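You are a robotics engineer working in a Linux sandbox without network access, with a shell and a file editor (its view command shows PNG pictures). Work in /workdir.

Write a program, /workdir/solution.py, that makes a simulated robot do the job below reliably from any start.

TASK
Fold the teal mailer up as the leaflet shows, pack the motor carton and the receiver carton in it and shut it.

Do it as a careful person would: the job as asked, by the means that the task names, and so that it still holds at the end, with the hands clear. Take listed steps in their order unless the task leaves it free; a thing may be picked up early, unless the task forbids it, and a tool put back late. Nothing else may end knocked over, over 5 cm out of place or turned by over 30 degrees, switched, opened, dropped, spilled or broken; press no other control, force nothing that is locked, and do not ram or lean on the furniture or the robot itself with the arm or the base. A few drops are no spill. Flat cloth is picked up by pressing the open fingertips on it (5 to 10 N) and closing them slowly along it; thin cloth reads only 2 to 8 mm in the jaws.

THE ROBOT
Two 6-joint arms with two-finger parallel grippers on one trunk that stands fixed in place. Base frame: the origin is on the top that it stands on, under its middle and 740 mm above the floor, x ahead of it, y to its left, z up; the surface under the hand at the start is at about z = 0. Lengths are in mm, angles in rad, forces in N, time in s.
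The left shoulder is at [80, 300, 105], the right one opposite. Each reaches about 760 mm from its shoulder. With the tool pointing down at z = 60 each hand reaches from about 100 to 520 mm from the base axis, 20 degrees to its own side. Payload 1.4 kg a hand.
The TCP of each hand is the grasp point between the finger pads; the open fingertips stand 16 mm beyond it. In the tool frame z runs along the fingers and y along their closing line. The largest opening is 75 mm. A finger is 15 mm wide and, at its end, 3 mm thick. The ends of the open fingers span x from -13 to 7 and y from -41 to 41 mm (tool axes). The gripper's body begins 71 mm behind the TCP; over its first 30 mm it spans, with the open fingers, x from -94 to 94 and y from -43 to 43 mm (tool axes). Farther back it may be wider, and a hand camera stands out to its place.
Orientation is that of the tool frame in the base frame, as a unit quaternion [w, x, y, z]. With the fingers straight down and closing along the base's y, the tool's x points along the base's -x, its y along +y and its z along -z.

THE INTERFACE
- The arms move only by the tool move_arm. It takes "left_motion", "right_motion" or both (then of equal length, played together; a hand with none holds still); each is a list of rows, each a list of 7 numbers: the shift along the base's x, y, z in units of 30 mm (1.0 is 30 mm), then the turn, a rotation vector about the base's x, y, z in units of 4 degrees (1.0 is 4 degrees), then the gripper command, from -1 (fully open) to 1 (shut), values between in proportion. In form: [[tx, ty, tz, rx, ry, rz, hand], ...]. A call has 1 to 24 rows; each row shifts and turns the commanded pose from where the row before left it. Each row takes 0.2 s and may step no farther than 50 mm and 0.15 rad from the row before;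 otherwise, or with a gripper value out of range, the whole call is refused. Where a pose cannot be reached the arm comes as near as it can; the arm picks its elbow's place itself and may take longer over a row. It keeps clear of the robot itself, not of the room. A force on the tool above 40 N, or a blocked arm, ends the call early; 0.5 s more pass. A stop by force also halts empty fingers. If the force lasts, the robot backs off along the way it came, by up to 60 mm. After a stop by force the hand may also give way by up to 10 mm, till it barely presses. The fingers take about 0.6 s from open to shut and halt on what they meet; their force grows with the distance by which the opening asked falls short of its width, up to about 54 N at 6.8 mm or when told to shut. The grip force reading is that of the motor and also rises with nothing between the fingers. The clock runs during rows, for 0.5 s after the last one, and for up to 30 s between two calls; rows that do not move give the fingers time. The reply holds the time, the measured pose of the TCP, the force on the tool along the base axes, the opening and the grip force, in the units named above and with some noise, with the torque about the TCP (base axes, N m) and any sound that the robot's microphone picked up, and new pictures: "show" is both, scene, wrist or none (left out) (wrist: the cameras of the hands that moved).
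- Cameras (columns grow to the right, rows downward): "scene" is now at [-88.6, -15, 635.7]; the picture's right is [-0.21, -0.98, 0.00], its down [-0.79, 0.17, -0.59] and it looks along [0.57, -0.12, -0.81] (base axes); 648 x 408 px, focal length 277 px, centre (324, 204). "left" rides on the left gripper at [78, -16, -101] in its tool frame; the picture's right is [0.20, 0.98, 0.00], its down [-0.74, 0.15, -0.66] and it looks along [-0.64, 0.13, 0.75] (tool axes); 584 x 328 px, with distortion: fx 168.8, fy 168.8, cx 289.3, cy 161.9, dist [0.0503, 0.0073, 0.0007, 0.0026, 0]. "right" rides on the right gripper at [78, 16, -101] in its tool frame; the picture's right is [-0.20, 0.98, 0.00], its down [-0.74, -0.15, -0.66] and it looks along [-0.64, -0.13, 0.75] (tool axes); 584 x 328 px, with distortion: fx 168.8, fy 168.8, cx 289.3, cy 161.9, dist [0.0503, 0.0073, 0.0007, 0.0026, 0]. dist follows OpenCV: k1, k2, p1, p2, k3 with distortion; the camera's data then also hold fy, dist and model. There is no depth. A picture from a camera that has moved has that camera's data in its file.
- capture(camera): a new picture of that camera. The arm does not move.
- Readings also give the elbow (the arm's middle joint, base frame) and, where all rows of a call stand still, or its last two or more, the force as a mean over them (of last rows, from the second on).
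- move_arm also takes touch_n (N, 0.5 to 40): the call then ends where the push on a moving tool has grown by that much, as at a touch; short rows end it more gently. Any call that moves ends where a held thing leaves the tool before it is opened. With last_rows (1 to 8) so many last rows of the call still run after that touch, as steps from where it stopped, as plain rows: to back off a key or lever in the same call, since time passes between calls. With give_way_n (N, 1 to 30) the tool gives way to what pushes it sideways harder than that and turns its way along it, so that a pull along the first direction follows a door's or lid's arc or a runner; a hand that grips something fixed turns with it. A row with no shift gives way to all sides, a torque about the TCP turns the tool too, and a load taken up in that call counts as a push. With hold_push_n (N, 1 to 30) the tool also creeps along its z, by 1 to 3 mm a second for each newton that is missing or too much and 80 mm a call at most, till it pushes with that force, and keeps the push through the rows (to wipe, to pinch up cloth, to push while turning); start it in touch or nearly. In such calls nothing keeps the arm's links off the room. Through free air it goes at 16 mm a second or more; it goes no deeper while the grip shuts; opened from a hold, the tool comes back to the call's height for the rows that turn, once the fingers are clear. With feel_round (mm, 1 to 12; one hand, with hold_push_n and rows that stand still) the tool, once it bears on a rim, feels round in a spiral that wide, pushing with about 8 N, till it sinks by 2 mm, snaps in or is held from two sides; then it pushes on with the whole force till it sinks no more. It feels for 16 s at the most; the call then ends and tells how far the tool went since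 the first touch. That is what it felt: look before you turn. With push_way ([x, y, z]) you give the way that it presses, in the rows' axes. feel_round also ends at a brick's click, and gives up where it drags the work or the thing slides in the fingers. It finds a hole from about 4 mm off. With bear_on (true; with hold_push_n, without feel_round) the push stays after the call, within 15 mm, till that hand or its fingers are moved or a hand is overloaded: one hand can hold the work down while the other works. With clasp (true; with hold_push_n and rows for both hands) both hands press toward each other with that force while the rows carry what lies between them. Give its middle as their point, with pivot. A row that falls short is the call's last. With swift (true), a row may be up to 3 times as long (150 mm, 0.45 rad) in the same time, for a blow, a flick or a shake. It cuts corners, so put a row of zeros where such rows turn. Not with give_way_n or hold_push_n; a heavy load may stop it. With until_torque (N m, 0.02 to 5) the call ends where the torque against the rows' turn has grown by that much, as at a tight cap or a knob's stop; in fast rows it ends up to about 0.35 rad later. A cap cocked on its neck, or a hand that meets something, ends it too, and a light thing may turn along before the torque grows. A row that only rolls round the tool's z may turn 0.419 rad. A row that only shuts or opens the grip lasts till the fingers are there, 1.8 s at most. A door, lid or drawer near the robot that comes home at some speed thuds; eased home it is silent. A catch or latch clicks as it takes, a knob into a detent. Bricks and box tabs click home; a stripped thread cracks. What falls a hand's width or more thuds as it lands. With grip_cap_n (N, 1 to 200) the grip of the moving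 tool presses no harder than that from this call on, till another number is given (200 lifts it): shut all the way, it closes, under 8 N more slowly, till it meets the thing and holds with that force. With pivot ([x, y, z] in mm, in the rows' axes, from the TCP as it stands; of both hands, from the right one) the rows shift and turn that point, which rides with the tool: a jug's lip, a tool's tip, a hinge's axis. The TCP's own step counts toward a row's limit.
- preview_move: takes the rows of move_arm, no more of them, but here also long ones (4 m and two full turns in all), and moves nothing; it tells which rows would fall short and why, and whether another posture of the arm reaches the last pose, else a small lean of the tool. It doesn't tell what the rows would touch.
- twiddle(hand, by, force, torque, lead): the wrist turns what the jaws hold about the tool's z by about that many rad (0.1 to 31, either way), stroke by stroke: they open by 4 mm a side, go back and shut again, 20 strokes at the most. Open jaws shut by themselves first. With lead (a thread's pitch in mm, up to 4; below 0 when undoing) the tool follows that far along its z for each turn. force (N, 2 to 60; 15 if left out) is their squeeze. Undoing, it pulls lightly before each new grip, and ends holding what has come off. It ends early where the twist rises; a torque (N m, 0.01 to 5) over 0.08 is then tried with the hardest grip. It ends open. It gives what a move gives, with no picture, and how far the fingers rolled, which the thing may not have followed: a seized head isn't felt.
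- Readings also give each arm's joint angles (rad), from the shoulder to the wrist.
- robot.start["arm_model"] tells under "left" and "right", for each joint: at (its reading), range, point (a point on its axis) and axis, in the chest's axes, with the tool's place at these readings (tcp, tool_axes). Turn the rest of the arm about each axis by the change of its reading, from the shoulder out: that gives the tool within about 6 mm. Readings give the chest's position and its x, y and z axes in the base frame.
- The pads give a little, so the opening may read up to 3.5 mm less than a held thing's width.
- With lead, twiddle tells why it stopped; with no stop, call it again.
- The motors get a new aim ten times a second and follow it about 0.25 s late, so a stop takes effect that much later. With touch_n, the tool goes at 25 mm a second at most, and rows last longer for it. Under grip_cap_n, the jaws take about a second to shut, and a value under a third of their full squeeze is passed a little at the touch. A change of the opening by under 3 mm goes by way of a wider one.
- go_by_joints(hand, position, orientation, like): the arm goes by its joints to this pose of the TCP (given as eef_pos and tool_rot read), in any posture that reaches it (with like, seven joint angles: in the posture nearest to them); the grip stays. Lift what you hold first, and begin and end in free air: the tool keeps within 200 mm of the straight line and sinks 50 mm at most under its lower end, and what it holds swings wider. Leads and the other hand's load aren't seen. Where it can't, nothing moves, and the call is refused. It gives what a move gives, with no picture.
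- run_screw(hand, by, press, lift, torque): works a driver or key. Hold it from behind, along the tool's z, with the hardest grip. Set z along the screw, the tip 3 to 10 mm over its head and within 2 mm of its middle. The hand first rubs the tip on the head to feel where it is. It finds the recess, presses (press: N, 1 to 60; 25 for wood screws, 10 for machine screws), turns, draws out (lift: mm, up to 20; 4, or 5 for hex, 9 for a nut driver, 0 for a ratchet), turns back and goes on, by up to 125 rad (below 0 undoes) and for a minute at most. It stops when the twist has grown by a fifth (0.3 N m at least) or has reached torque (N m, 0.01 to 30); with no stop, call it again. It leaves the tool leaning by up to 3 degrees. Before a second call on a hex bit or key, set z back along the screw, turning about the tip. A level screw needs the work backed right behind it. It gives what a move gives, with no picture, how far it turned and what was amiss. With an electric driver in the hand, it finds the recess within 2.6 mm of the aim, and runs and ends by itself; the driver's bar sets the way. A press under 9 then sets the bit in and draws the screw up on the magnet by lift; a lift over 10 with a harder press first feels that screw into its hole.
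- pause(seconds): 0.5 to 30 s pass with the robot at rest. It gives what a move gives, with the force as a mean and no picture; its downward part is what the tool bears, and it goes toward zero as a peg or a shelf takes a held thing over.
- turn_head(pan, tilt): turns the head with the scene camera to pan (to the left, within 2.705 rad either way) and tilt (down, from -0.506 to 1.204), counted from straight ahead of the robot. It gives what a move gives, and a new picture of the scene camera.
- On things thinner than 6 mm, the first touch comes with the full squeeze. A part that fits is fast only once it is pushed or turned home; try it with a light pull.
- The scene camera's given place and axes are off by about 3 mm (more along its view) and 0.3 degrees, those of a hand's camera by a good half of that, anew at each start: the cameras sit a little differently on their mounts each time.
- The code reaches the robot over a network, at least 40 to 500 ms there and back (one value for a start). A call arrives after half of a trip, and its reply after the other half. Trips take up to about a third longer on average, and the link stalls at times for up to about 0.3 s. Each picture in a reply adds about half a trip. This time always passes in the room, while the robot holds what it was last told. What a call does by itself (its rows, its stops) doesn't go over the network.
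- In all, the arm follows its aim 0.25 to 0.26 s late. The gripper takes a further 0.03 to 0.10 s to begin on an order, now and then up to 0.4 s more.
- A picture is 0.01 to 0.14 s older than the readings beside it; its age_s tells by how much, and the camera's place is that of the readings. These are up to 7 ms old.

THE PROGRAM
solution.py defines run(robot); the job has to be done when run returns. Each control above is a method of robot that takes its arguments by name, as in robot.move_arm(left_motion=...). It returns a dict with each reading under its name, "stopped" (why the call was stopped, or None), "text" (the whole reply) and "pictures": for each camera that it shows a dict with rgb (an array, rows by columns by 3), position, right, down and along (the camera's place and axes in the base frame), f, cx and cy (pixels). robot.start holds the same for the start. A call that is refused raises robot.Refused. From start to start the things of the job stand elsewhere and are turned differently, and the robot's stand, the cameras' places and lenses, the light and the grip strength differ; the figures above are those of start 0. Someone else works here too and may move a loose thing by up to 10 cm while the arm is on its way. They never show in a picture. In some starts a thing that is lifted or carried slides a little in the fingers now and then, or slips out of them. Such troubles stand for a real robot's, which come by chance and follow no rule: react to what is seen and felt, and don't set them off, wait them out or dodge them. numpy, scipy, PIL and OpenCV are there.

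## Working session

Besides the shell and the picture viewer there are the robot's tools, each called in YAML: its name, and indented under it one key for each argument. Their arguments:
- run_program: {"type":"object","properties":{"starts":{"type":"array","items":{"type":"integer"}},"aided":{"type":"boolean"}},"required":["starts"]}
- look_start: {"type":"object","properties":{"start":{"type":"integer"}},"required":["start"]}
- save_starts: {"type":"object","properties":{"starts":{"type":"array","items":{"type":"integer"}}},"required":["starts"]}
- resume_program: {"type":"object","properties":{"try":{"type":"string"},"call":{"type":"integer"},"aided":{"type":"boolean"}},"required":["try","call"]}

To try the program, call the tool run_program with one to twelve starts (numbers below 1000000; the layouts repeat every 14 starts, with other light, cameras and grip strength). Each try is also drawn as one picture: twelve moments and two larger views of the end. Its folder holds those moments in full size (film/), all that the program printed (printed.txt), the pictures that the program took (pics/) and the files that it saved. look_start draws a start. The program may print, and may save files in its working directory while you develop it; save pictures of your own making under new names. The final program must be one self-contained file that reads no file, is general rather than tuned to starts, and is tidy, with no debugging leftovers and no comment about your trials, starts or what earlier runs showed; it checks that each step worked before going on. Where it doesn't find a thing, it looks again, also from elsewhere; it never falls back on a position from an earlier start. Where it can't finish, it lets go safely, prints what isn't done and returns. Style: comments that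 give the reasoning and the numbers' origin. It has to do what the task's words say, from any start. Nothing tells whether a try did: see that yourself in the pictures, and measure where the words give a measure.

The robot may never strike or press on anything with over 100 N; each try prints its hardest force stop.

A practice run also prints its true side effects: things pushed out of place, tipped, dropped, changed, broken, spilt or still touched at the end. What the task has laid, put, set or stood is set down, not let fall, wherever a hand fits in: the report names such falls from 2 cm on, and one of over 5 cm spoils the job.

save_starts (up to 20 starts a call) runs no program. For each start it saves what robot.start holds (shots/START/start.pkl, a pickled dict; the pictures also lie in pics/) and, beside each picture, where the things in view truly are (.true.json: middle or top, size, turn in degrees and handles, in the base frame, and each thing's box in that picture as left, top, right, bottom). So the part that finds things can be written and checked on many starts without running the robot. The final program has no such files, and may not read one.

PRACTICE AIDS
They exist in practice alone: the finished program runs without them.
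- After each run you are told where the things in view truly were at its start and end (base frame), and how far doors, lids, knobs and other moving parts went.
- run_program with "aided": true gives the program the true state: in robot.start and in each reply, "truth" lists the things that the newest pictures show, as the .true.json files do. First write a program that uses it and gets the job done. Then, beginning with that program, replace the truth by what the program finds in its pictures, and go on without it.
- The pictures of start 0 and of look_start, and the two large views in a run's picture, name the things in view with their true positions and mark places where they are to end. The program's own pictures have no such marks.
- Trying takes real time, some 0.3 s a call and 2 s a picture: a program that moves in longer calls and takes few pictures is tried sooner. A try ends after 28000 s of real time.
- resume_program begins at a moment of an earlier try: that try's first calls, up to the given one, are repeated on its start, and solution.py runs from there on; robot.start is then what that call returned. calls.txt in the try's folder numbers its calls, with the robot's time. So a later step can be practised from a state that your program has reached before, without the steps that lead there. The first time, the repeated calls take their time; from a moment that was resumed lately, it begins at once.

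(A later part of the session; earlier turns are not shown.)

```bash
cd /workdir; ls; wc -l src/*.py dev/*.py; cat src/a_core.py
```

```text
__pycache__
dev
pics
runs
shots
solution.py
src
start0
tmp
   353 src/a_core.py
   353 src/b_sight.py
    79 src/c_eyes.py
   179 src/d_job.py
   112 dev/base.py
    20 dev/c1.py
    19 dev/c2.py
    37 dev/c3.py
    29 dev/clr.py
    18 dev/col.py
    75 dev/devkit.py
    18 dev/e1.py
    24 dev/e2.py
    13 dev/e3.py
    17 dev/e4.py
    21 dev/fake.py
    62 dev/flat.py
    18 dev/j1.py
    41 dev/kin.py
    93 dev/kit.py
     5 dev/m1.py
    16 dev/m2.py
    16 dev/m3.py
    12 dev/mont.py
     3 dev/n1.py
   238 dev/ops.py
    13 dev/q1.py
    41 dev/rect.py
     6 dev/rs.py
   167 dev/sim.py
    17 dev/t.py
     6 dev/t1.py
     8 dev/v1.py
    44 dev/v10.py
    11 dev/v11.py
    44 dev/v12.py
    21 dev/v2.py
    29 dev/v3.py
     8 dev/v4.py
     7 dev/v5.py
     9 dev/v6.py
    27 dev/v7.py
    42 dev/v8.py
    41 dev/v9.py
    35 dev/v9h.py
    41 dev/vkit.py
    32 dev/x1.py
  2520 total
import copy
import re

import cv2
import numpy as np
from scipy.ndimage import map_coordinates
from scipy.spatial.distance import cdist
from scipy.spatial.transform import Rotation

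HANDS = ("left", "right")
OTHER = {"left": "right", "right": "left"}
SIGN = {"left": 1, "right": -1}
UP = np.array([0.0, 0.0, 1.0])


class GiveUp(Exception):
    """A step could not be completed."""


class Setback(GiveUp):
    """One attempt at a step went wrong."""


# --------------------------------------------------------------------------- geometry

def unit(v):
    v = np.asarray(v, float)
    return v / np.linalg.norm(v)


def turn(v):
    """Rotation matrix of a rotation vector (rad)."""
    x, y, z = v
    a = np.sqrt(x * x + y * y + z * z)
    K = np.array([[0, -z, y], [z, 0, -x], [-y, x, 0]], float)
    if a < 1e-9:
        return np.eye(3) + K
    return np.eye(3) + np.sin(a) / a * K + (1 - np.cos(a)) / a ** 2 * K @ K


def turn_deg(axis, angle):
    return turn(np.asarray(axis, float) * np.radians(angle))


def turn_between(A, B):
    """Rotation vector that takes the axes A to the axes B."""
    return Rotation.from_matrix(B @ A.T).as_rotvec()


def shift_between(a, b):
    """Shift and turn from one pose (place, axes) to another."""
    return np.r_[b[0] - a[0], turn_between(a[1], b[1])]


def orthonormal(M):
    U, _, V = np.linalg.svd(M)
    return U @ V


def sind(a):
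    return np.sin(np.radians(a))


def cosd(a):
    return np.cos(np.radians(a))


def wrap(a):
    return (a + 180) % 360 - 180


def attitude(cam, roll=0, pitch=0):
    """Tool axes for a hand that points down.

    cam is the bearing of the hand's camera side (the tool's x, the straight side of the fingers).
    pitch leans the hand's top toward that side; roll then leans it toward the bearing cam - 90.
    The closing line stays in the upright plane square to cam.
    """
    down = np.diag([1.0, -1.0, -1.0])
    return turn_deg(UP, cam) @ turn_deg([1, 0, 0], roll) @ turn_deg([0, 1, 0], pitch) @ down


class Way:
    """A way point: the place midway between the fingertips, the tool's axes, the opening, and the
    force that the tips are to press with. What is None stays as it was."""

    def __init__(self, tip=None, R=None, width=None, force=None):
        self.tip = None if tip is None else np.asarray(tip, float)
        self.R = R
        self.width = width
        self.force = None if force is None else np.asarray(force, float)

    def after(self, last):
        pick = lambda a, b: b if a is None else a
        return Way(pick(self.tip, last.tip), pick(self.R, last.R),
                   pick(self.width, last.width), pick(self.force, last.force))


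# --------------------------------------------------------------------------- arms

TIP = 16.0                      # fingertips beyond the TCP
OPEN = 75.0
JOINTS = [0, 1, 3, 4, 5, 6]     # the third of the seven readings is a dummy
# Joint stiffness (N m/rad) and the lag that friction causes (rad), both from the difference
# between commanded and measured joint angles under known loads and in free motion.
STIFFNESS = np.array([80.0, 80.0, 80.0, 10.0, 10.0, 10.0])
FRICTION_LAG = np.radians([0.25, 0.6, 0.65, 0.65, 0.5, 0.3])


class Arm:
    """One arm's kinematics, in terms of its joint readings."""

    def __init__(self, model, chest):
        self.at = np.array(model["at"])[JOINTS]
        self.limits = np.array(model["range"])[JOINTS]
        self.points = np.array(model["point"])[JOINTS] + chest
        self.axes = np.array([unit(a) for a in np.array(model["axis"])[JOINTS]])
        self.tcp = np.array(model["tcp"]) + chest
        self.R = orthonormal(np.array(model["tool_axes"]).T)
        self.usual = self.solve(np.array([280, 220 * np.sign(self.points[0, 1]), 50]), attitude(180), self.at)[0]
        self.usual_place = self.pose(self.usual)[0]

    def corrected(self, errors):
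        """The arm as it truly is. The errors are six joint offsets (degrees), how far the TCP is off
        in a usual posture (mm), and the tilt of the whole arm about x and y (degrees)."""
        arm, tilt = copy.copy(self), turn(np.radians([*errors[9:], 0]))
        arm.at = self.at - np.radians(errors[:6])
        shift = self.usual_place + errors[6:9] - tilt @ arm.pose(self.usual)[0]
        arm.points, arm.tcp = self.points @ tilt.T + shift, tilt @ self.tcp + shift
        arm.axes, arm.R = self.axes @ tilt.T, tilt @ self.R
        return arm

    def chain(self, q):
        """TCP, tool axes, and each joint's point and axis at the joint angles q."""
        R, t = np.eye(3), np.zeros(3)
        points, axes = np.empty((6, 3)), np.empty((6, 3))
        for i in range(6):
            points[i], axes[i] = R @ self.points[i] + t, R @ self.axes[i]
            R = R @ turn(self.axes[i] * (q[i] - self.at[i]))
            t = points[i] - R @ self.points[i]
        return R @ self.tcp + t, R @ self.R, points, axes

    def pose(self, q):
        return self.chain(q)[:2]

    def solve(self, p, R, q, margin=None):
        """Joint angles for a TCP pose, starting from q, and the error left (mm; 150 mm a rad).
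        With a margin the readings stay that far within their limits; where a limit is in the way,
        the fingertips keep their place and the tool leans instead."""
        q = np.array(q, float)
        low, high = (-np.inf, np.inf) if margin is None else self.limits.T + [[margin], [-margin]]
        for _ in range(50):
            now, R_now, points, axes = self.chain(q)
            tip = now + TIP * R_now[:, 2]
            error = np.r_[p + TIP * R[:, 2] - tip, 150 * turn_between(R_now, R)]
            J = np.vstack([np.cross(axes, tip - points).T, 150 * axes.T])
            step = np.linalg.solve(J.T @ J + 25 * np.eye(6), J.T @ error)
            blocked = ((q <= low) & (step < 0)) | ((q >= high) & (step > 0))
            if blocked.any():
                weight = np.array([1, 1, 1, 0.15, 0.15, 0.15])
                J = J * weight[:, None] * ~blocked
                step = np.linalg.solve(J.T @ J + 25 * np.eye(6), J.T @ (error * weight))
            if np.abs(step).max() < 5e-5:
                break
            q = np.clip(q + step * min(1, 0.4 / np.abs(step).max()), low, high)
        return q, np.linalg.norm(error)

    def levers(self, q):
        """Joint torque (N m) for each newton at the fingertips: 6 x 3."""
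        p, R, points, axes = self.chain(q)
        return np.cross(axes, p + TIP * R[:, 2] - points) / 1000


class Hands:
    """Moves the fingertips along way points in true coordinates.

    The joints are soft, so each row's command is the wanted posture plus what friction and the
    wanted contact force will take away from it.
    """

    def __init__(self, robot):
        self.robot = robot
        self.reading = dict(robot.start)
        chest = np.array(self.reading["chest position"])
        self.model = {h: Arm(robot.start["arm_model"][h], chest) for h in HANDS}   # as the controller has it
        self.arm = dict(self.model)                                                # as calibrated
        self.command = {h: self.read_pose(h) for h in HANDS}
        self.heading = {h: np.zeros(6) for h in HANDS}      # each joint's last direction, -1 to 1
        self.goal = {h: Way(self.tip(h), self.pose(h)[1], OPEN, np.zeros(3)) for h in HANDS}

    def correct(self, h, errors):
        """Takes on a calibration; the hand stays where it is."""
        self.arm[h] = self.model[h].corrected(errors)
        self.goal[h] = Way(self.tip(h), self.pose(h)[1], self.goal[h].width, np.zeros(3))

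    def joints(self, h):
        return np.array(self.reading[h + "_joint angles"])[JOINTS]

    def read_pose(self, h):
        w, x, y, z = self.reading[h + "_tool_rot"]
        return np.array(self.reading[h + "_eef_pos"]), Rotation.from_quat([x, y, z, w]).as_matrix()

    def fine_joints(self, h):
        """The pose reading has more digits than the joint readings."""
        return self.model[h].solve(*self.read_pose(h), self.joints(h))[0]

    def pose(self, h):
        return self.arm[h].pose(self.fine_joints(h))

    def tip(self, h):
        p, R = self.pose(h)
        return p + TIP * R[:, 2]

    def width(self, h):
        return self.reading[h + "_width"]

    def force(self, h):
        """The force that the fingertips exert, from how far the joints lag behind their command."""
        arm, q = self.arm[h], self.fine_joints(h)
        lag = self.model[h].solve(*self.command[h], q)[0] - q - self.heading[h] * FRICTION_LAG
        doubt = STIFFNESS * FRICTION_LAG
        return np.linalg.lstsq(arm.levers(q) / doubt[:, None], STIFFNESS * lag / doubt, rcond=None)[0]

    def take(self, reply):
        self.reading.update(reply)
        return reply

    def route(self, h, way, start=None):
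        """Way points that swing round the arm's first axis to `way`. The hand turns the way round
        that its last joint allows, and swings wide enough for its camera to pass the arm's foot."""
        foot = self.arm[h].points[0] * [1, 1, 0]

        def polar(way):
            x, y, z = way.tip - foot
            bearing = np.degrees(np.arctan2(y, x))
            R = turn_deg(UP, -bearing) @ way.R
            lean = unit(np.cross(R[:, 2], UP) + [1e-9, 0, 0]) * np.arccos(np.clip(-R[2, 2], -1, 1))
            back = -turn(-lean) @ R[:, 0]
            return np.array([bearing, np.hypot(x, y), z, np.degrees(np.arctan2(back[1], back[0])), *lean])

        first, last = polar(start or self.goal[h]), polar(way)
        wide = min(1, max(abs(last - first)[[0, 3]]) / 45)
        ways = []
        for k in np.linspace(0, 1, 9)[1:-1]:
            bearing, radius, z, twist, *lean = first + k * (last - first)
            radius += max(0, 245 - radius) * wide * min(1, 1.5 * np.sin(np.pi * k))
            about = turn_deg(UP, bearing)
            ways.append(Way(foot + about @ [radius, 0, z], about @ turn(lean) @ attitude(180 + twist), way.width))
        return ways + [way]

    def plan(self, h, ways, step):
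        """Cuts the way into rows. Each is (commanded pose, goal, joint headings)."""
        arm, last, heading = self.arm[h], self.goal[h], self.heading[h]
        q = arm.solve(last.tip - TIP * last.R[:, 2], last.R, self.joints(h), 0.02)[0]
        rows = []
        for way in ways:
            way = way.after(last)
            spin = turn_between(last.R, way.R)
            count = int(np.ceil(max(1e-6, np.linalg.norm(way.tip - last.tip) / step,
                                    np.linalg.norm(spin) / min(0.115, 0.012 * step),
                                    np.linalg.norm(way.force - last.force) / 4)))
            for k in np.arange(1, count + 1) / count:
                goal = Way(last.tip + k * (way.tip - last.tip), turn(k * spin) @ last.R, way.width,
                           last.force + k * (way.force - last.force))
                before = q
                q, miss = arm.solve(goal.tip - TIP * goal.R[:, 2], goal.R, q, 0.02)
                if miss > 1:
                    self.out_of_reach(h, goal, miss, q)
                heading = np.clip(heading + (q - before) / np.radians(0.05), -1, 1)
                aim = q + heading * FRICTION_LAG + arm.levers(q) @ goal.force / STIFFNESS
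                aim = np.clip(aim, arm.limits[:, 0] + 0.003, arm.limits[:, 1] - 0.003)
                rows.append((self.model[h].pose(aim), goal, heading))
            last = way
        return rows

    def out_of_reach(self, h, goal, miss, q):
        pass

    def go(self, moves, step=35, rest=0, **options):
        """moves maps each hand to a way point or a list of them; step is mm a row (0.2 s)."""
        plans = {h: self.plan(h, w if isinstance(w, list) else [w], step) for h, w in moves.items()}
        rows = [{h: plan[min(i, len(plan) - 1)] for h, plan in plans.items()}
                for i in range(max(map(len, plans.values())) + rest)]
        idle = {h: (self.command[h], self.goal[h], self.heading[h]) for h in HANDS if h not in moves}
        while rows:
            # A stop takes the pressure off a hand that only holds; it is put back with the next rows.
            restored = {h: row for h, row in idle.items() if self.command[h] is not row[0]}
            rows = self.split([{**restored, **row} for row in rows])
            rows = rows[self.send(rows[:24], options):]

    def split(self, rows):
        """The interface allows 50 mm and 0.15 rad a row; longer ones are cut up."""
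        short, last = [], dict(self.command)
        for row in rows:
            steps = {h: shift_between(last[h], row[h][0]) for h in row}
            parts = int(np.ceil(max(max(np.linalg.norm(s[:3]) / 49, np.linalg.norm(s[3:]) / 0.147, 1e-6)
                                    for s in steps.values())))
            for k in np.arange(1, parts + 1) / parts:
                short.append({h: ((last[h][0] + k * s[:3], turn(k * s[3:]) @ last[h][1]), *row[h][1:])
                              for h, s in steps.items()})
            last.update({h: row[h][0] for h in row})
        return short

    def send(self, rows, options):
        """Plays the rows in one call and tells how many of them ran."""
        motion = {}
        for h in rows[0]:
            poses = [self.command[h]] + [row[h][0] for row in rows]
            steps = [shift_between(a, b) for a, b in zip(poses, poses[1:])]
            motion[h + "_motion"] = [[*map(float, s[:3] / 30), *map(float, np.degrees(s[3:]) / 4),
                                      float(1 - 2 * row[h][1].width / OPEN)] for s, row in zip(steps, rows)]
        reply = self.take(self.robot.move_arm(**motion, **options))
        stopped = re.search(r"stopped in row (\d+)", reply["text"])
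        done = int(stopped.group(1)) if stopped else len(rows)
        for h in rows[0]:
            self.command[h], self.goal[h], self.heading[h] = rows[done - 1][h]
        if stopped or any("out of reach" in key for key in reply):
            # A stop sets the commanded poses of both hands to the measured ones.
            self.command = {h: self.read_pose(h) for h in HANDS}
            # Card between open fingers counts as held, and losing touch with it as a slip.
            if "left the tool" in reply["text"]:
                return done - 1
            for h in HANDS:
                self.heading[h] = np.zeros(6)
                self.goal[h] = Way(self.tip(h), self.pose(h)[1], self.goal[h].width, np.zeros(3))
            raise Setback(reply["stopped"] or "a pose was out of reach")
        return done


class Frame:
    """The mailer's frame as one hand sees it: origin under the middle of the base, u toward the
    lid, v toward that hand's own side, z up. Both hands can so share one description of a move."""

    def __init__(self, place, hand):
        self.origin = np.array([place[0], place[1], 0.0])
        self.yaw, self.sign = place[2], SIGN[hand]
        self.axes = turn_deg(UP, self.yaw) @ np.diag([1.0, self.sign, 1.0])

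    def point(self, p):
        return self.origin + self.axes @ np.asarray(p, float)

    def local(self, p):
        return self.axes.T @ (p - self.origin)

    def way(self, p, pose, width, force=(0, 0, 0), finger=None):
        """pose is (cam, roll, pitch) or the tool's axes. With finger, p is the tip of the finger
        that lies toward that direction."""
        R = attitude(*pose) if len(np.shape(pose)) == 1 else pose
        R = self.axes @ R @ np.diag([1.0, self.sign, 1.0])
        tip = self.point(p)
        if finger is not None:
            tip = tip - np.sign(R[:, 1] @ self.axes @ finger) * width / 2 * R[:, 1]
        return Way(tip, R, width, self.axes @ np.asarray(force, float))
```

```bash
cd /workdir; cat src/b_sight.py
```

```text
# --------------------------------------------------------------------------- the things

# The blank as measured in rectified pictures, in the mailer's frame (u toward the lid, v to the
# side). Each panel: the panel it hangs on, a point of the crease, its axis, and the outline.
CARD = 3.0
PANELS = {
    "base": (None, (0, 0), None, [(49, 83), (-49, 83)]),
    "front": ("base", (-49, 0), (0, 1, 0), [(-49, 80), (-109.5, 80), (-109.5, 10.5), (-102, 7.4), (-99, 1)]),
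    "back": ("base", (49, 0), (0, -1, 0), [(110, 80), (49, 80)]),
    "lid": ("back", (110, 0), (0, -1, 0), [(203.5, 72.5), (110, 72.5)]),
    "tuck": ("lid", (203.5, 0), (0, -1, 0),
             [(259, 42), (257.5, 51), (253.5, 58.5), (247, 64), (238, 67), (203.5, 67.3)]),
}
EAR = [(52, 79.7), (107.3, 79.7), (106.5, 100.5), (91.5, 124.3), (57, 124.3), (52.5, 120)]
SIDE_PANELS = {
    "front ear": ("front", (0, 79.7), (1, 0, 0), [(-u, v) for u, v in EAR[::-1]]),
    "back ear": ("back", (0, 79.7), (1, 0, 0), EAR),
    "outer": ("base", (0, 83.3), (1, 0, 0), [(-49.8, 83), (49.8, 83), (49.8, 144.3), (-49.8, 144.3)]),
    "top": ("outer", (0, 144.3), (1, 0, 0), [(-45.8, 144.3), (45.8, 144.3), (45.8, 151), (-45.8, 151)]),
    "inner": ("top", (0, 151), (1, 0, 0), [(-45.8, 151), (45.8, 151), (42.8, 209.8), (-42.8, 209.8)]),
    "wing": ("lid", (0, 71.4), (1, 0, 0),
             [(113, 71.4), (197.5, 71.4), (179, 124), (154.3, 124), (146.6, 119.8), (132.6, 108.5),
              (125.3, 100.5), (118.6, 90.5), (115, 80.8)]),
}
CREASES = {name: (np.array([*point, CARD / 2]), np.array(axis))
           for name, (_, point, axis, _) in {**PANELS, **SIDE_PANELS}.items() if axis}


def fold(p, **angles):
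    """Where a point of the flat blank gets to when its creases turn, the nearest crease first."""
    for name, angle in angles.items():
        point, axis = CREASES[name.replace("_", " ")]
        p = point + turn_deg(axis, angle) @ (p - point)
    return p


def spin(**angles):
    """How a panel is turned by those creases."""
    R = np.eye(3)
    for name, angle in angles.items():
        R = turn_deg(CREASES[name.replace("_", " ")][1], angle) @ R
    return R


class Solid:
    """A thing with flat faces of one colour. Faces run anticlockwise as seen from outside."""

    def __init__(self, name, faces, corners):
        self.name, self.faces = name, faces
        samples = []
        for k, face in enumerate(faces):
            for i, j in zip(face, np.roll(face, -1)):
                count = max(1, int(np.linalg.norm(corners[i] - corners[j]) / 5))
                samples += [(k, i, j, (n + 0.5) / count) for n in range(count)]
        samples = np.array(samples)
        self.face, self.start, self.end = samples[:, :3].astype(int).T
        self.along = samples[:, 3:]

    def edge_points(self, corners, chosen):
        k = self.along[chosen]
        return corners[self.start[chosen]] * (1 - k) + corners[self.end[chosen]] * k


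class Mailer(Solid):
    """Its state is x, y, yaw, pitch (tipped forward) and each crease's angle."""

    def __init__(self):
        self.panels = {}
        for name, (parent, point, axis, half) in PANELS.items():
            self.panels[name] = (parent, point, axis, half + [(u, -v) for u, v in half[::-1]])
        for side, s in SIGN.items():
            for name, (parent, point, axis, outline) in SIDE_PANELS.items():
                self.panels[f"{side} {name}"] = (f"{side} {parent}" if parent in SIDE_PANELS else parent,
                                                 (0, s * point[1]), (s, 0, 0), [(u, s * v) for u, v in outline[::s]])
        self.flat = {name: np.array([(u, v, z) for z in (CARD, 0) for u, v in panel[3]], float)
                     for name, panel in self.panels.items()}
        faces, first = [], 0
        for corners in self.flat.values():
            n = len(corners) // 2
            faces += [first + np.arange(n), first + n + np.arange(n)[::-1]]
            first += 2 * n
        super().__init__("mailer", faces, np.vstack(list(self.flat.values())))

    def corners(self, state):
        tipped = turn_deg([0, -1, 0], state["pitch"])
        lift = 49 * abs(sind(state["pitch"]))
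        placed = {"base": (turn_deg(UP, state["yaw"]) @ tipped, np.array([state["x"], state["y"], lift]))}
        for name, (parent, point, axis, _) in self.panels.items():
            if parent:
                (R, t), point = placed[parent], np.array([*point, CARD / 2])
                turned = R @ turn_deg(axis, state[name])
                placed[name] = (turned, t + (R - turned) @ point)
        return np.vstack([self.flat[name] @ R.T + t for name, (R, t) in placed.items()])


class Carton(Solid):
    """Its state is x, y, yaw (of its long side) and z (of its underside)."""

    def __init__(self, name, size):
        self.size = np.array(size, float)
        self.local = np.array([(x, y, z) for z in (1, 0) for x, y in ((.5, .5), (-.5, .5), (-.5, -.5), (.5, -.5))])
        faces = [[0, 1, 2, 3]] + [[i, i + 4, (i + 1) % 4 + 4, (i + 1) % 4] for i in range(4)]
        super().__init__(name, [np.array(face) for face in faces], self.local * size)

    def corners(self, state):
        return (self.local * self.size) @ turn_deg(UP, state["yaw"]).T + [state["x"], state["y"], state["z"]]


def tint(name, rgb):
    """How strongly each pixel has a thing's colour: as a difference of channels, which mixes
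    evenly across an edge, and as a share of the brightness, which holds in shadow. The share is
    scaled so that 1 lies about midway between the thing and the bench."""
    r, g, b = np.moveaxis(rgb, -1, 0)
    if name == "mailer":        # teal; neither the blue carton nor anything grass green
        strength = g - r - 1.5 * np.maximum(0, b - 1.1 * g) - 2 * np.maximum(0, 0.7 * g - b)
        return strength, strength / (g + r + 8) / 0.11
    if name == "receiver":      # blue
        return b - g, (b - g) / (b + g + 8) / 0.07
    strength = np.minimum(r - g, 1.6 * (g - b))      # orange; not the red tray
    return strength, strength / (r + g + 8) / 0.14


# --------------------------------------------------------------------------- the robot's shape

def line(a, b, count=2):
    return np.linspace(a, b, count)


def body(arm, q, width):
    """The parts of an arm as measured in pictures: name -> (points, radius round them)."""
    p, R, points, axes = arm.chain(q)
    tool = lambda local: p + np.asarray(local, float) @ R.T
    side = np.sign(points[0][1])
    parts = {
        "column": (line(points[0] * [1, 1, 0] + [0, 0, 25], points[1] + [0, 0, 25], 4), 48),
        "upper arm": (line(points[1], points[2], 8), 35),
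        "elbow": (points[2] + line(-20 * axes[2], 20 * axes[2]) + [0, 0, 20], 58),
        "forearm": (line(points[2] + [0, 0, 45], points[3], 8), 33),
        "wrist": (np.array([points[3] - 30 * axes[3], points[3] + 30 * axes[3],
                            points[4] + 45 * unit(points[4] - points[5])]), 38),
        "neck": (tool(line([-44, 0, -95], [-44, 0, -190], 4)), 31),
        "rail": (tool([(x, y, -74) for x in (-84, -40, 4) for y in (-36, 0, 36)]), 11),
        "stalk": (tool(line([-20, 0, -119], [85, -16 * side, -114], 5)), 8),
        "camera": (tool([[87, -17 * side, -111]]), 23),
    }
    for s in (1, -1):
        y = s * width / 2
        parts["finger", s] = (tool([(0, y, 12), (3, y + 8 * s, -62), (-84, y + 8 * s, -62), (-82, y + 8 * s, -46)]), 6)
    return parts


# The head's post rises from a round foot at the origin and leans back.
POST = {"foot": (np.array([[0.0, 0, 20]]), 50), "post": (line([0, 0, 60], [-80, 0, 420], 12), 27)}


# --------------------------------------------------------------------------- seeing

class View:
    """A picture redrawn for an ideal camera in the same place. The scene picture is redrawn as
    looking straight down, 2 mm to the pixel on the bench, with x upward."""

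    def __init__(self, name, picture, hands):
        self.name, self.centre = name, np.array(picture["position"], float)
        axes = orthonormal(np.column_stack([picture["right"], picture["down"], picture["along"]]))
        K = np.array([[picture["f"], 0, picture["cx"] - 0.5],
                      [0, picture.get("fy", picture["f"]), picture["cy"] - 0.5], [0, 0, 1]])
        if name == "scene":
            self.axes, self.f, self.size = np.array([[0, -1, 0], [-1, 0, 0], [0, 0, -1.0]]), self.centre[2] / 2, (540, 340)
            # From x = 600 back to -80, short of the leaflet's teal drawings, and y = 500 to -580.
            self.middle = (np.array([500, 600]) - self.centre[1::-1]) / 2
        else:
            self.axes, self.f, self.size, self.middle = axes, K[0, 0], picture["rgb"].shape[1::-1], K[:2, 2]
        ideal = np.array([[self.f, 0, self.middle[0]], [0, self.f, self.middle[1]], [0, 0, 1]])
        maps = cv2.initUndistortRectifyMap(K, np.array(picture.get("dist", np.zeros(5)), float),
                                           self.axes.T @ axes, ideal, self.size, cv2.CV_32FC1)
        self.rgb = cv2.GaussianBlur(cv2.remap(picture["rgb"].astype(np.float32), *maps, cv2.INTER_LINEAR), (0, 0), 0.6)
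        self.inside = cv2.erode(cv2.remap(np.ones(picture["rgb"].shape[:2], np.uint8), *maps, cv2.INTER_NEAREST),
                                np.ones((5, 5), np.uint8))
        self.joints = {h: (hands.model[h], hands.fine_joints(h), hands.width(h)) for h in HANDS}

    def aim(self, state):
        """The camera's true place and axes for the arm's and the mount's errors in the state."""
        error = np.array([state[self.name, k] for k in range(6)])
        centre, axes = self.centre + self.axes @ error[:3], self.axes @ turn(np.radians(error[3:]))
        if self.name == "scene":
            return centre, axes
        model, q, _ = self.joints[self.name]
        play = np.radians([state.get((self, k), 0) for k in range(6)])
        (p, R), (true_p, true_R) = model.pose(q), model.corrected(arm_errors(state, self.name)).pose(q + play)
        return true_p + true_R @ R.T @ (centre - p), true_R @ R.T @ axes

    def pixels(self, seen):
        return self.middle + self.f * seen[:, :2] / np.maximum(seen[:, 2:], 1e-3)

    def prepare(self, solid, state, margin=5):
        """Finds the pixels of the solid's colour and those that the robot may hide."""
        self.pose = centre, axes = self.aim(state)
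        self.strength, self.share = tint(solid.name, self.rgb)
        self.free = self.inside.copy()
        beyond = np.linalg.norm([state["x"], state["y"], 0] - centre) + 130
        ring = np.array([(cosd(a), sind(a)) for a in range(0, 360, 30)])
        parts = list(POST.values())
        for h, (model, q, width) in self.joints.items():
            parts += [part for name, part in body(model.corrected(arm_errors(state, h)), q, width).items()
                      if h != self.name or name not in ("camera", "stalk")]
        for points, radius in parts:
            seen = (points - centre) @ axes
            seen = seen[(seen[:, 2] > 10) & (np.linalg.norm(seen, axis=1) < beyond + radius)]
            if len(seen):
                first = np.cross(seen, [0.01, 1, 0.0])
                across = [v / np.linalg.norm(v, axis=1)[:, None] for v in (first, np.cross(seen, first))]
                rim = (seen[:, None] + (radius + margin) * ring @ np.stack(across, 1)).reshape(-1, 3)
                outline = np.clip(self.pixels(rim[rim[:, 2] > 5]), -3000, 3000).astype(np.int32)
                cv2.fillConvexPoly(self.free, cv2.convexHull(outline), 0)
        # What has the colour is not the robot, whatever the model says. Print and slots are filled in.
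        self.coloured = ((self.share > 1) & (self.strength > 3)).astype(np.uint8)
        cv2.drawContours(self.coloured, cv2.findContours(self.coloured, cv2.RETR_EXTERNAL, cv2.CHAIN_APPROX_SIMPLE)[0], -1, 1, -1)
        self.vote = cv2.resize(np.where(self.coloured, 1, -1.0 * self.free).astype(np.float32), None, fx=0.5, fy=0.5,
                               interpolation=cv2.INTER_AREA)
        distance = np.linalg.norm([state["x"], state["y"], 30] - centre) if self.name != "scene" else centre[2]
        self.pixel_area = (2 * distance / self.f) ** 2

    def outline(self, solid, corners, pose, scale=1.0):
        """The solid's silhouette, and which faces look at the camera."""
        seen = (corners - pose[0]) @ pose[1]
        picture = np.zeros((int(self.size[1] * scale), int(self.size[0] * scale)), np.uint8)
        first = np.array([face[:3] for face in solid.faces])
        a, b, c = seen[first.T]
        facing = (np.cross(b - a, c - b) * a).sum(1) < 0
        for face, front in zip(solid.faces, facing):
            if front:
                polygon = seen[face]
                if polygon[:, 2].min() < 15:
                    polygon = cut_off(polygon, 15)
                if len(polygon):
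                    cv2.fillPoly(picture, [(((self.pixels(polygon) + 0.5) * scale - 0.5) * 16).astype(np.int32)], 1, shift=4)
        return picture, facing

    def agreement(self, solid, corners):
        """Area (mm2) of the silhouette that has the solid's colour, less that which has not."""
        return float((self.outline(solid, corners, self.pose, 0.5)[0] * self.vote).sum()) * self.pixel_area

    def edges(self, solid, corners, pose, reach):
        """Looks across the silhouette, up to `reach` pixels, for where the colour ends. Gives the
        edge samples that found it, the pixels found, and the normals."""
        silhouette, facing = self.outline(solid, corners, pose)
        chosen = np.flatnonzero(facing[solid.face])
        seen = (solid.edge_points(corners, chosen) - pose[0]) @ pose[1]
        run = (corners[solid.end[chosen]] - corners[solid.start[chosen]]) @ pose[1]
        at = self.pixels(seen)
        run = self.pixels(seen + run / np.linalg.norm(run, axis=1)[:, None]) - at
        normal = np.c_[-run[:, 1], run[:, 0]] / (np.linalg.norm(run, axis=1)[:, None] + 1e-9)
        pick = lambda image, p: map_coordinates(image, [p[..., 1], p[..., 0]], order=1, output=float)
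        keep = ((seen[:, 2] > 25) & (pick(silhouette, at + 2 * normal) < 0.3) & (pick(silhouette, at + 4 * normal) < 0.3)
                & (pick(silhouette, at - 2 * normal) > 0.7))
        chosen, at, normal = chosen[keep], at[keep], normal[keep]
        steps = np.arange(-reach - 3, reach + 3.1, 0.5)
        across = at[:, None] + normal[:, None] * steps[:, None]
        strength, share, free = (pick(image, across) for image in (self.strength, self.share, self.free))
        k = np.arange(6, len(steps) - 6)
        fall = strength[:, :-4] - strength[:, 4:]
        good = (share[:, k - 4] > 1.2) & (share[:, k + 5] < 0.8) & (free[:, k + 5] > 0.9) & (strength[:, k - 4] > 5)
        merit = np.where(good, fall[:, k - 2] / np.maximum(strength[:, k - 4], 5) * np.exp(-0.5 * (steps[k] / reach) ** 2), 0)
        rows = np.flatnonzero(merit.max(1, initial=0) > 0.2)
        best = k[merit[rows].argmax(1)] if len(rows) else rows
        # The middle of the fall in colour, to a fraction of a pixel.
        near = best[:, None] + np.arange(-3, 4)
        weight = np.maximum(fall[rows[:, None], near - 2], 0) ** 3
        found = (weight * steps[near]).sum(1) / weight.sum(1)
        return chosen[rows], at[rows] + normal[rows] * found[:, None], normal[rows]


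def cut_off(polygon, depth):
    """The part of a polygon that lies at least so far in front of the camera."""
    kept = []
    for a, b in zip(polygon, np.roll(polygon, -1, 0)):
        if a[2] >= depth:
            kept.append(a)
        if (a[2] >= depth) != (b[2] >= depth):
            kept.append(a + (b - a) * (depth - a[2]) / (b[2] - a[2]))
    return np.array(kept)


PLAY = 0.15     # degrees by which a joint's offset differs from one posture to another


def arm_errors(state, hand):
    return np.array([state[hand, "arm", k] for k in range(11)])


def scan(views, solid, state, choices):
    """The state with the one of the changes that agrees best with the pictures, and by how much
    (mm2) that beats the first of them."""
    merit = []
    for change in choices:
        corners = solid.corners({**state, **change})
        merit.append(sum(view.agreement(solid, corners) for view in views))
    return {**state, **choices[int(np.argmax(merit))]}, max(merit) - merit[0]


def search(view, solid, state, turns, reach):
    """Slides the silhouette over the scene picture, up to `reach` mm, at each of the turns."""
    pad, best = int(reach / 4), (-np.inf, state)
    vote = np.pad(view.vote, pad)
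    for angle in turns:
        turned = {**state, "yaw": wrap(state["yaw"] + angle)}
        silhouette = view.outline(solid, solid.corners(turned), view.pose, 0.5)[0].astype(np.float32)
        _, merit, _, (column, row) = cv2.minMaxLoc(cv2.matchTemplate(vote, silhouette, cv2.TM_CCORR))
        if merit > best[0]:
            best = merit, {**turned, "x": state["x"] - 4 * (row - pad), "y": state["y"] - 4 * (column - pad)}
    return best[1]


def polish(views, solid, state, doubt, reaches, prior=None):
    """Fits the entries of the state that `doubt` names (with their standard deviations about the
    prior) to the edges in the pictures. Gives the state, the standard deviations that are left,
    and for each view the number of edge samples that fit."""
    play = {(view, k): PLAY for view in views if view.name in HANDS for k in range(6)}
    names, sd = [*doubt, *play], np.array([*doubt.values(), *play.values()], float)
    centre = np.array([(prior or state).get(name, 0) for name in names])
    x = (np.array([state.get(name, 0) for name in names]) - centre) / sd
    at = lambda x: {**state, **dict(zip(names, centre + x * sd))}
    for reach in reaches:
        now = at(x)
        corners, poses = solid.corners(now), [view.aim(now) for view in views]
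        found = [view.edges(solid, corners, pose, reach) for view, pose in zip(views, poses)]

        def misses(i, corners, pose):
            chosen, pixels, normals = found[i]
            seen = (solid.edge_points(corners, chosen) - pose[0]) @ pose[1]
            return ((views[i].pixels(seen) - pixels) * normals).sum(1)

        def slope(name, nudged):
            camera = name[0] if isinstance(name, tuple) else None
            moved = corners if camera else solid.corners(nudged)
            return np.concatenate([misses(i, moved, view.aim(nudged) if camera else poses[i]) - parts[i]
                                   if camera in (None, view, view.name) else 0 * parts[i] for i, view in enumerate(views)])

        parts = [misses(i, corners, pose) for i, pose in enumerate(poses)]
        miss = np.concatenate(parts)
        J = np.array([slope(name, {**now, name: now[name] + 0.01 * s}) / 0.01 for name, s in zip(names, sd)]).T
        # Neighbouring samples err alike, so each counts as if it were good to 1.5 pixels only.
        step, scale = np.zeros(len(x)), max(0.7, reach / 4)
        for _ in range(6):
            weight = 1 / (1 + ((miss + J @ step) / scale) ** 2) / max(1.5, scale) ** 2
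            normal = J.T @ (J * weight[:, None]) + np.eye(len(x))
            step = np.linalg.solve(normal, -J.T @ (weight * miss) - x)
        x = x + step
    fits = np.split(np.abs(miss + J @ step) < 1.5, np.cumsum([len(f[0]) for f in found])[:-1])
    fitted = {name: value for name, value in at(x).items() if name not in play}
    return fitted, dict(zip(doubt, sd * np.sqrt(np.diag(np.linalg.inv(normal))))), [int(f.sum()) for f in fits]
```

```bash
cd /workdir; cat src/c_eyes.py src/d_job.py
```

```text
CARTONS = {"receiver": Carton("receiver", (70, 46, 17)), "motor": Carton("motor", (62, 44, 20))}
# How far the cameras' mounts (mm, degrees) and the arms (see Arm.corrected) may be off.
ERRORS = {("scene", k): sd for k, sd in enumerate([3, 3, 7, 0.3, 0.3, 0.3])}
ERRORS.update({(h, k): sd for h in HANDS for k, sd in enumerate([1.7, 1.7, 2, 0.17, 0.17, 0.17])})
ERRORS.update({(h, "arm", k): sd for h in HANDS for k, sd in enumerate([0.6, 0.5, 0.8, 2.5, 2.5, 3, 2, 4, 2, 0.4, 1])})


class Eyes:
    """Keeps track of the mailer and finds the cartons."""

    def __init__(self, hands):
        self.hands, self.mailer = hands, Mailer()
        self.state = dict.fromkeys(["x", "y", "yaw", "pitch", *self.mailer.panels, *ERRORS], 0.0)

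    def __getitem__(self, name):
        return self.state[name]

    def place(self):
        return np.array([self["x"], self["y"], wrap(self["yaw"])])

    def capture(self, camera):
        reply = self.hands.take(self.hands.robot.capture(camera=camera))
        return View(camera, reply["pictures"][camera], self.hands)

    def find_blank(self):
        """Looks for the flat blank all over the bench. Gives the view, or None."""
        view, state = self.capture("scene"), {**self.state, "x": 220, "y": -40}
        view.prepare(self.mailer, state, margin=12)
        state = search(view, self.mailer, state, range(0, 360, 6), 240)
        state, _, fits = polish([view], self.mailer, state, dict(x=50, y=50, yaw=20), (8, 5, 3, 3))
        if fits[0] < 90:
            return None
        self.state = state
        return view

    def calibrate(self, views):
        """Fits all errors to pictures of the flat blank. Tells whether both arms' pictures fit."""
        for view in views:
            view.prepare(self.mailer, self.state)
        prior = {**self.state, **dict.fromkeys(ERRORS, 0.0)}
        state, _, fits = polish(views, self.mailer, self.state, {"x": 15, "y": 15, "yaw": 1.5, **ERRORS},
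                                (30, 20, 14, 10, 6, 4, 3, 3), prior)
        if min(sum(n > 40 for n, view in zip(fits, views) if view.name == h) for h in HANDS) < 6:
            return False
        self.state = state
        for h in HANDS:
            self.hands.correct(h, arm_errors(state, h))
        return True

    def find_carton(self, name):
        """The carton's state from a new scene picture, or None."""
        carton, view = CARTONS[name], self.capture("scene")
        state = {**self.state, "x": 250, "y": 0, "z": 0}
        view.prepare(carton, state)
        # The floor's wood has the motor carton's colour; rows that show much of it are off the bench.
        floor = np.flatnonzero(view.coloured.sum(1) > 90)
        view.coloured[:floor.max(initial=-3) + 3] = 0
        _, _, stats, middles = cv2.connectedComponentsWithStats(view.coloured)
        centre, axes = view.pose
        best = 0.45 * carton.size[0] * carton.size[1], None
        for area, middle in zip(stats[:, cv2.CC_STAT_AREA], middles):
            if 150 < area < 1800:
                ray = axes @ np.r_[(middle - view.middle) / view.f, 1]
                x, y, _ = centre + ray * (carton.size[2] / 2 - centre[2]) / ray[2]
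                found = search(view, carton, {**state, "x": x, "y": y}, range(0, 180, 12), 20)
                found, _, fits = polish([view], carton, found, dict(x=10, y=10, yaw=15), (3, 2, 2))
                merit = view.agreement(carton, carton.corners(found))
                if merit > best[0] and fits[0] >= 18:
                    best = merit, found
        return best[1]

    def check_carton(self, name, state, h):
        """The carton's state as the hand's camera sees it, or None if it is not about there."""
        carton, view = CARTONS[name], self.capture(h)
        view.prepare(carton, state)
        found, _, fits = polish([view], carton, state, dict(x=8, y=8, yaw=8), (14, 8, 4, 3))
        return found if fits[0] >= 16 and view.agreement(carton, carton.corners(found)) > 500 else None


# --------------------------------------------------------------------------- the job

# Places of the mailer (x, y, yaw). At HOME the lid points away from the robot.
HOME = (235, -20, 0)
WALL = 430              # y of the room's wall beside the left arm, at its nearest
# Where each hand keeps a carton out of the way of the folding, with the bearing of its camera.
SHELF = {"left": ((245, 295), 235), "right": ((235, -390), 215)}
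# Postures for the calibration pictures, like those of the work: (u, v, z), (cam, roll, pitch).
SURVEY = [((20, 170, 110), (180, 20, 0)), ((50, 125, 70), (180, 58, 0)), ((40, 170, 70), (220, 30, 0)),
          ((60, 110, 80), (160, 15, 25)), ((-20, 100, 75), (95, 0, 33)), ((90, 130, 60), (100, -30, 40)),
          ((20, 120, 90), (125, 35, 15)), ((-20, 235, 110), (150, 20, 10))]


class Worker:
    """What all parts of the job share."""

    def __init__(self, robot):
        self.hands = Hands(robot)
        self.eyes = Eyes(self.hands)

    def until(self, what, done, attempt, tries=3):
        """Makes attempts, each told its number, until `done` says so."""
        for n in range(tries):
            if done():
                return
            try:
                attempt(n)
            except Setback as trouble:
                print(f"{what}: {trouble}")
                self.recover()
        if not done():
            raise GiveUp(what)

    def recover(self):
        H = self.hands
        H.go({h: [Way(force=(0, 0, 0), width=OPEN), Way(H.goal[h].tip * [1, 1, 0] + [0, 0, 110])] for h in HANDS}, step=15)
        self.park()

    def parked(self, h):
        return Frame(HOME, h).way(*SURVEY[-1], 0)

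    def park(self, *hands):
        self.hands.go({h: self.parked(h) for h in hands or HANDS})

    def room(self, h, ways):
        """The least gap (mm) that the arm leaves to the post, its own column and the room's wall on
        these way points. A degree short of a joint's limit counts as 4 mm."""
        arm, q = self.hands.arm[h], self.hands.joints(h)
        post, least = np.vstack([points for points, _ in POST.values()]), np.inf
        for way in ways:
            q, miss = arm.solve(way.tip - TIP * way.R[:, 2], way.R, q)
            parts = body(arm, q, way.width)
            gaps = [4 * np.degrees(min((q - arm.limits[:, 0]).min(), (arm.limits[:, 1] - q).min())) - 10 * miss]
            for name, (points, radius) in parts.items():
                gaps += [WALL - points[:, 1].max() - radius, cdist(points, post).min() - radius - POST["post"][1]]
                if name not in ("column", "upper arm", "elbow", "forearm"):
                    gaps += [cdist(points, parts[own][0]).min() - radius - parts[own][1] for own in ("column", "upper arm")]
            least = min(least, *gaps)
        return least

    def calibrate(self, attempt):
        """The joint readings are off by degrees. Both hands look at the flat blank from several
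        postures, and all errors are fitted to those pictures and the scene's together."""
        H, eyes, views = self.hands, self.eyes, []
        if not eyes.find_blank():
            self.look_out(attempt + 1)
            if not eyes.find_blank():
                raise Setback("the mailer is not in sight")
        before = eyes.place()
        middle = (np.clip(before[0], 225, 250), -50, 0)
        for place, pose in SURVEY:
            H.go({h: Frame(middle, h).way(place, pose, 0) for h in HANDS}, rest=1, show="wrist")
            views += [View(h, H.reading["pictures"][h], H) for h in HANDS]
        views.append(eyes.find_blank())
        if not views[-1] or np.abs(wrap(eyes.place() - before)).max() > 2.5:
            raise Setback("the mailer has moved")
        self.calibrated = eyes.calibrate(views)

    def look_out(self, n):
        """Takes the arms to one of three postures that hide different parts of the bench."""
        H, x, y = self.hands, *[(215, 215), (390, 290), (330, 130)][n % 3]
        H.go({h: H.route(h, Frame((0, 0, 0), h).way((x, y, 125), (180, 10, 0), 0)) for h in HANDS})

    def find(self, name):
        for n in range(4):
            if n:
                self.look_out(n)
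            carton = self.eyes.find_carton(name)
            if carton:
                return carton
        raise Setback(f"the {name} carton is not in sight")

    def on_carton(self, place, cam, pitch, height, width):
        """The fingertips 6 mm above a carton's underside, a little to the camera's side of its middle."""
        return Way([place[0] + 0.4 * pitch * cosd(cam), place[1] + 0.4 * pitch * sind(cam), height + 6],
                   attitude(cam, 0, pitch), width)

    def roomiest(self, h, place, cams, pitches, width):
        """Of these ways to come down on a place, the one with the most room: room, cam, pitch."""
        options = []
        for cam in cams:
            for pitch in pitches:
                above, low = (self.on_carton(place, cam, pitch, z, width) for z in (60, 0))
                room = self.room(h, self.hands.route(h, above) + [low])
                options.append((min(room, 25) - 0.05 * abs(pitch - 10), cam, pitch))
        return max(options)

    def slide_out(self, h, name, carton):
        """Where the open hand has no room, the shut fingertips press on the carton and slide it
        toward the open bench."""
        H, start = self.hands, np.array([carton["x"], carton["y"]])
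        way = unit([230, 150 * SIGN[h]] - start)
        room, cam, pitch = self.roomiest(h, start, range(0, 360, 20), (-30, -15, 0), 0)
        if room < 5:
            raise GiveUp(f"the {name} carton lies out of reach")
        top = CARTONS[name].size[2]
        at = lambda d, z, force=(0, 0, 0): Way([*(start + d * way), top + z], attitude(cam, 0, pitch), 0, force)
        H.go({h: H.route(h, at(0, 45))})
        H.go({h: [at(0, 8), at(0, 0, (0, 0, -5))]}, step=10, rest=1)
        H.go({h: [at(5, 0, (*(2 * way), -5)), at(100, 0, (*(2 * way), -5)), at(100, 0), at(100, 50)]}, step=10)

    def pick(self, name, pitches, hand=None):
        """Grips a carton across its short side and lifts it clear of the bench. Gives the hand and
        its pitch, or None where none of these pitches has room."""
        H, carton = self.hands, self.find(name)
        h = "left" if carton["y"] > -20 else "right"
        room, cam, pitch = self.roomiest(h, (carton["x"], carton["y"]), carton["yaw"] + np.array([0, 180]), pitches, OPEN)
        if room < 8:
            return h, carton, None
        H.go({h: H.route(h, self.on_carton((carton["x"], carton["y"]), cam, pitch, 50, OPEN))}, rest=1)
        seen = self.eyes.check_carton(name, carton, h)
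        if not seen:
            raise Setback(f"the {name} carton has moved")
        place, cam = (seen["x"], seen["y"]), cam + wrap(seen["yaw"] - carton["yaw"])
        H.go({h: [self.on_carton(place, cam, pitch, z, OPEN) for z in (28, 0)]}, step=14, rest=1)
        H.go({h: Way(width=CARTONS[name].size[1] - 7)}, rest=3)
        H.go({h: Way(H.goal[h].tip + 14 * UP)}, step=10)
        self.check_grip(h, name)
        return h, carton, pitch

    def check_grip(self, h, name):
        if abs(self.hands.width(h) - CARTONS[name].size[1] + 1) > 3.5:
            raise Setback(f"the {name} carton is not in the grip")

    def set_down(self, h, way, width):
        """Lowers the carton until it bears on what is under it, lets go and rises."""
        H = self.hands
        H.go({h: [Way(way.tip + 6 * UP, way.R), Way(way.tip, force=(0, 0, -3))]}, step=8, rest=1)
        H.go({h: Way(width=width, force=(0, 0, 0))}, rest=2)
        H.go({h: Way(way.tip - 70 * way.R[:, 2])}, step=20)

    def shelve(self, name):
        """Moves a carton to where it is out of the way and easy to take."""
        H = self.hands
        h, carton, pitch = self.pick(name, (-20, -10, 0, 10, 20))
        if pitch is None:
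            self.slide_out(h, name, carton)
        else:
            width = H.goal[h].width
            H.go({h: H.route(h, self.on_carton(*SHELF[h], pitch, 14, width))}, step=22)
            self.check_grip(h, name)
            self.set_down(h, self.on_carton(*SHELF[h], pitch, 0, width), OPEN)
        H.go({h: H.route(h, self.parked(h))})

    def clear_bench(self):
        for name in CARTONS:
            def aside():
                carton = self.find(name)
                return carton["y"] > 275 and carton["x"] > 180 or carton["y"] < -345
            self.until(f"making room for the mailer", aside, lambda n: self.shelve(name), 5)

    def wake(self):
        H = self.hands
        H.go({h: [Way(H.goal[h].tip + 25 * UP)] + H.route(h, self.parked(h), Way(H.goal[h].tip + 25 * UP, H.goal[h].R)) for h in HANDS})
        H.take(H.robot.turn_head(pan=0, tilt=1.2))
        self.calibrated = False
        self.until("calibrating the arms", lambda: self.calibrated, self.calibrate)
```

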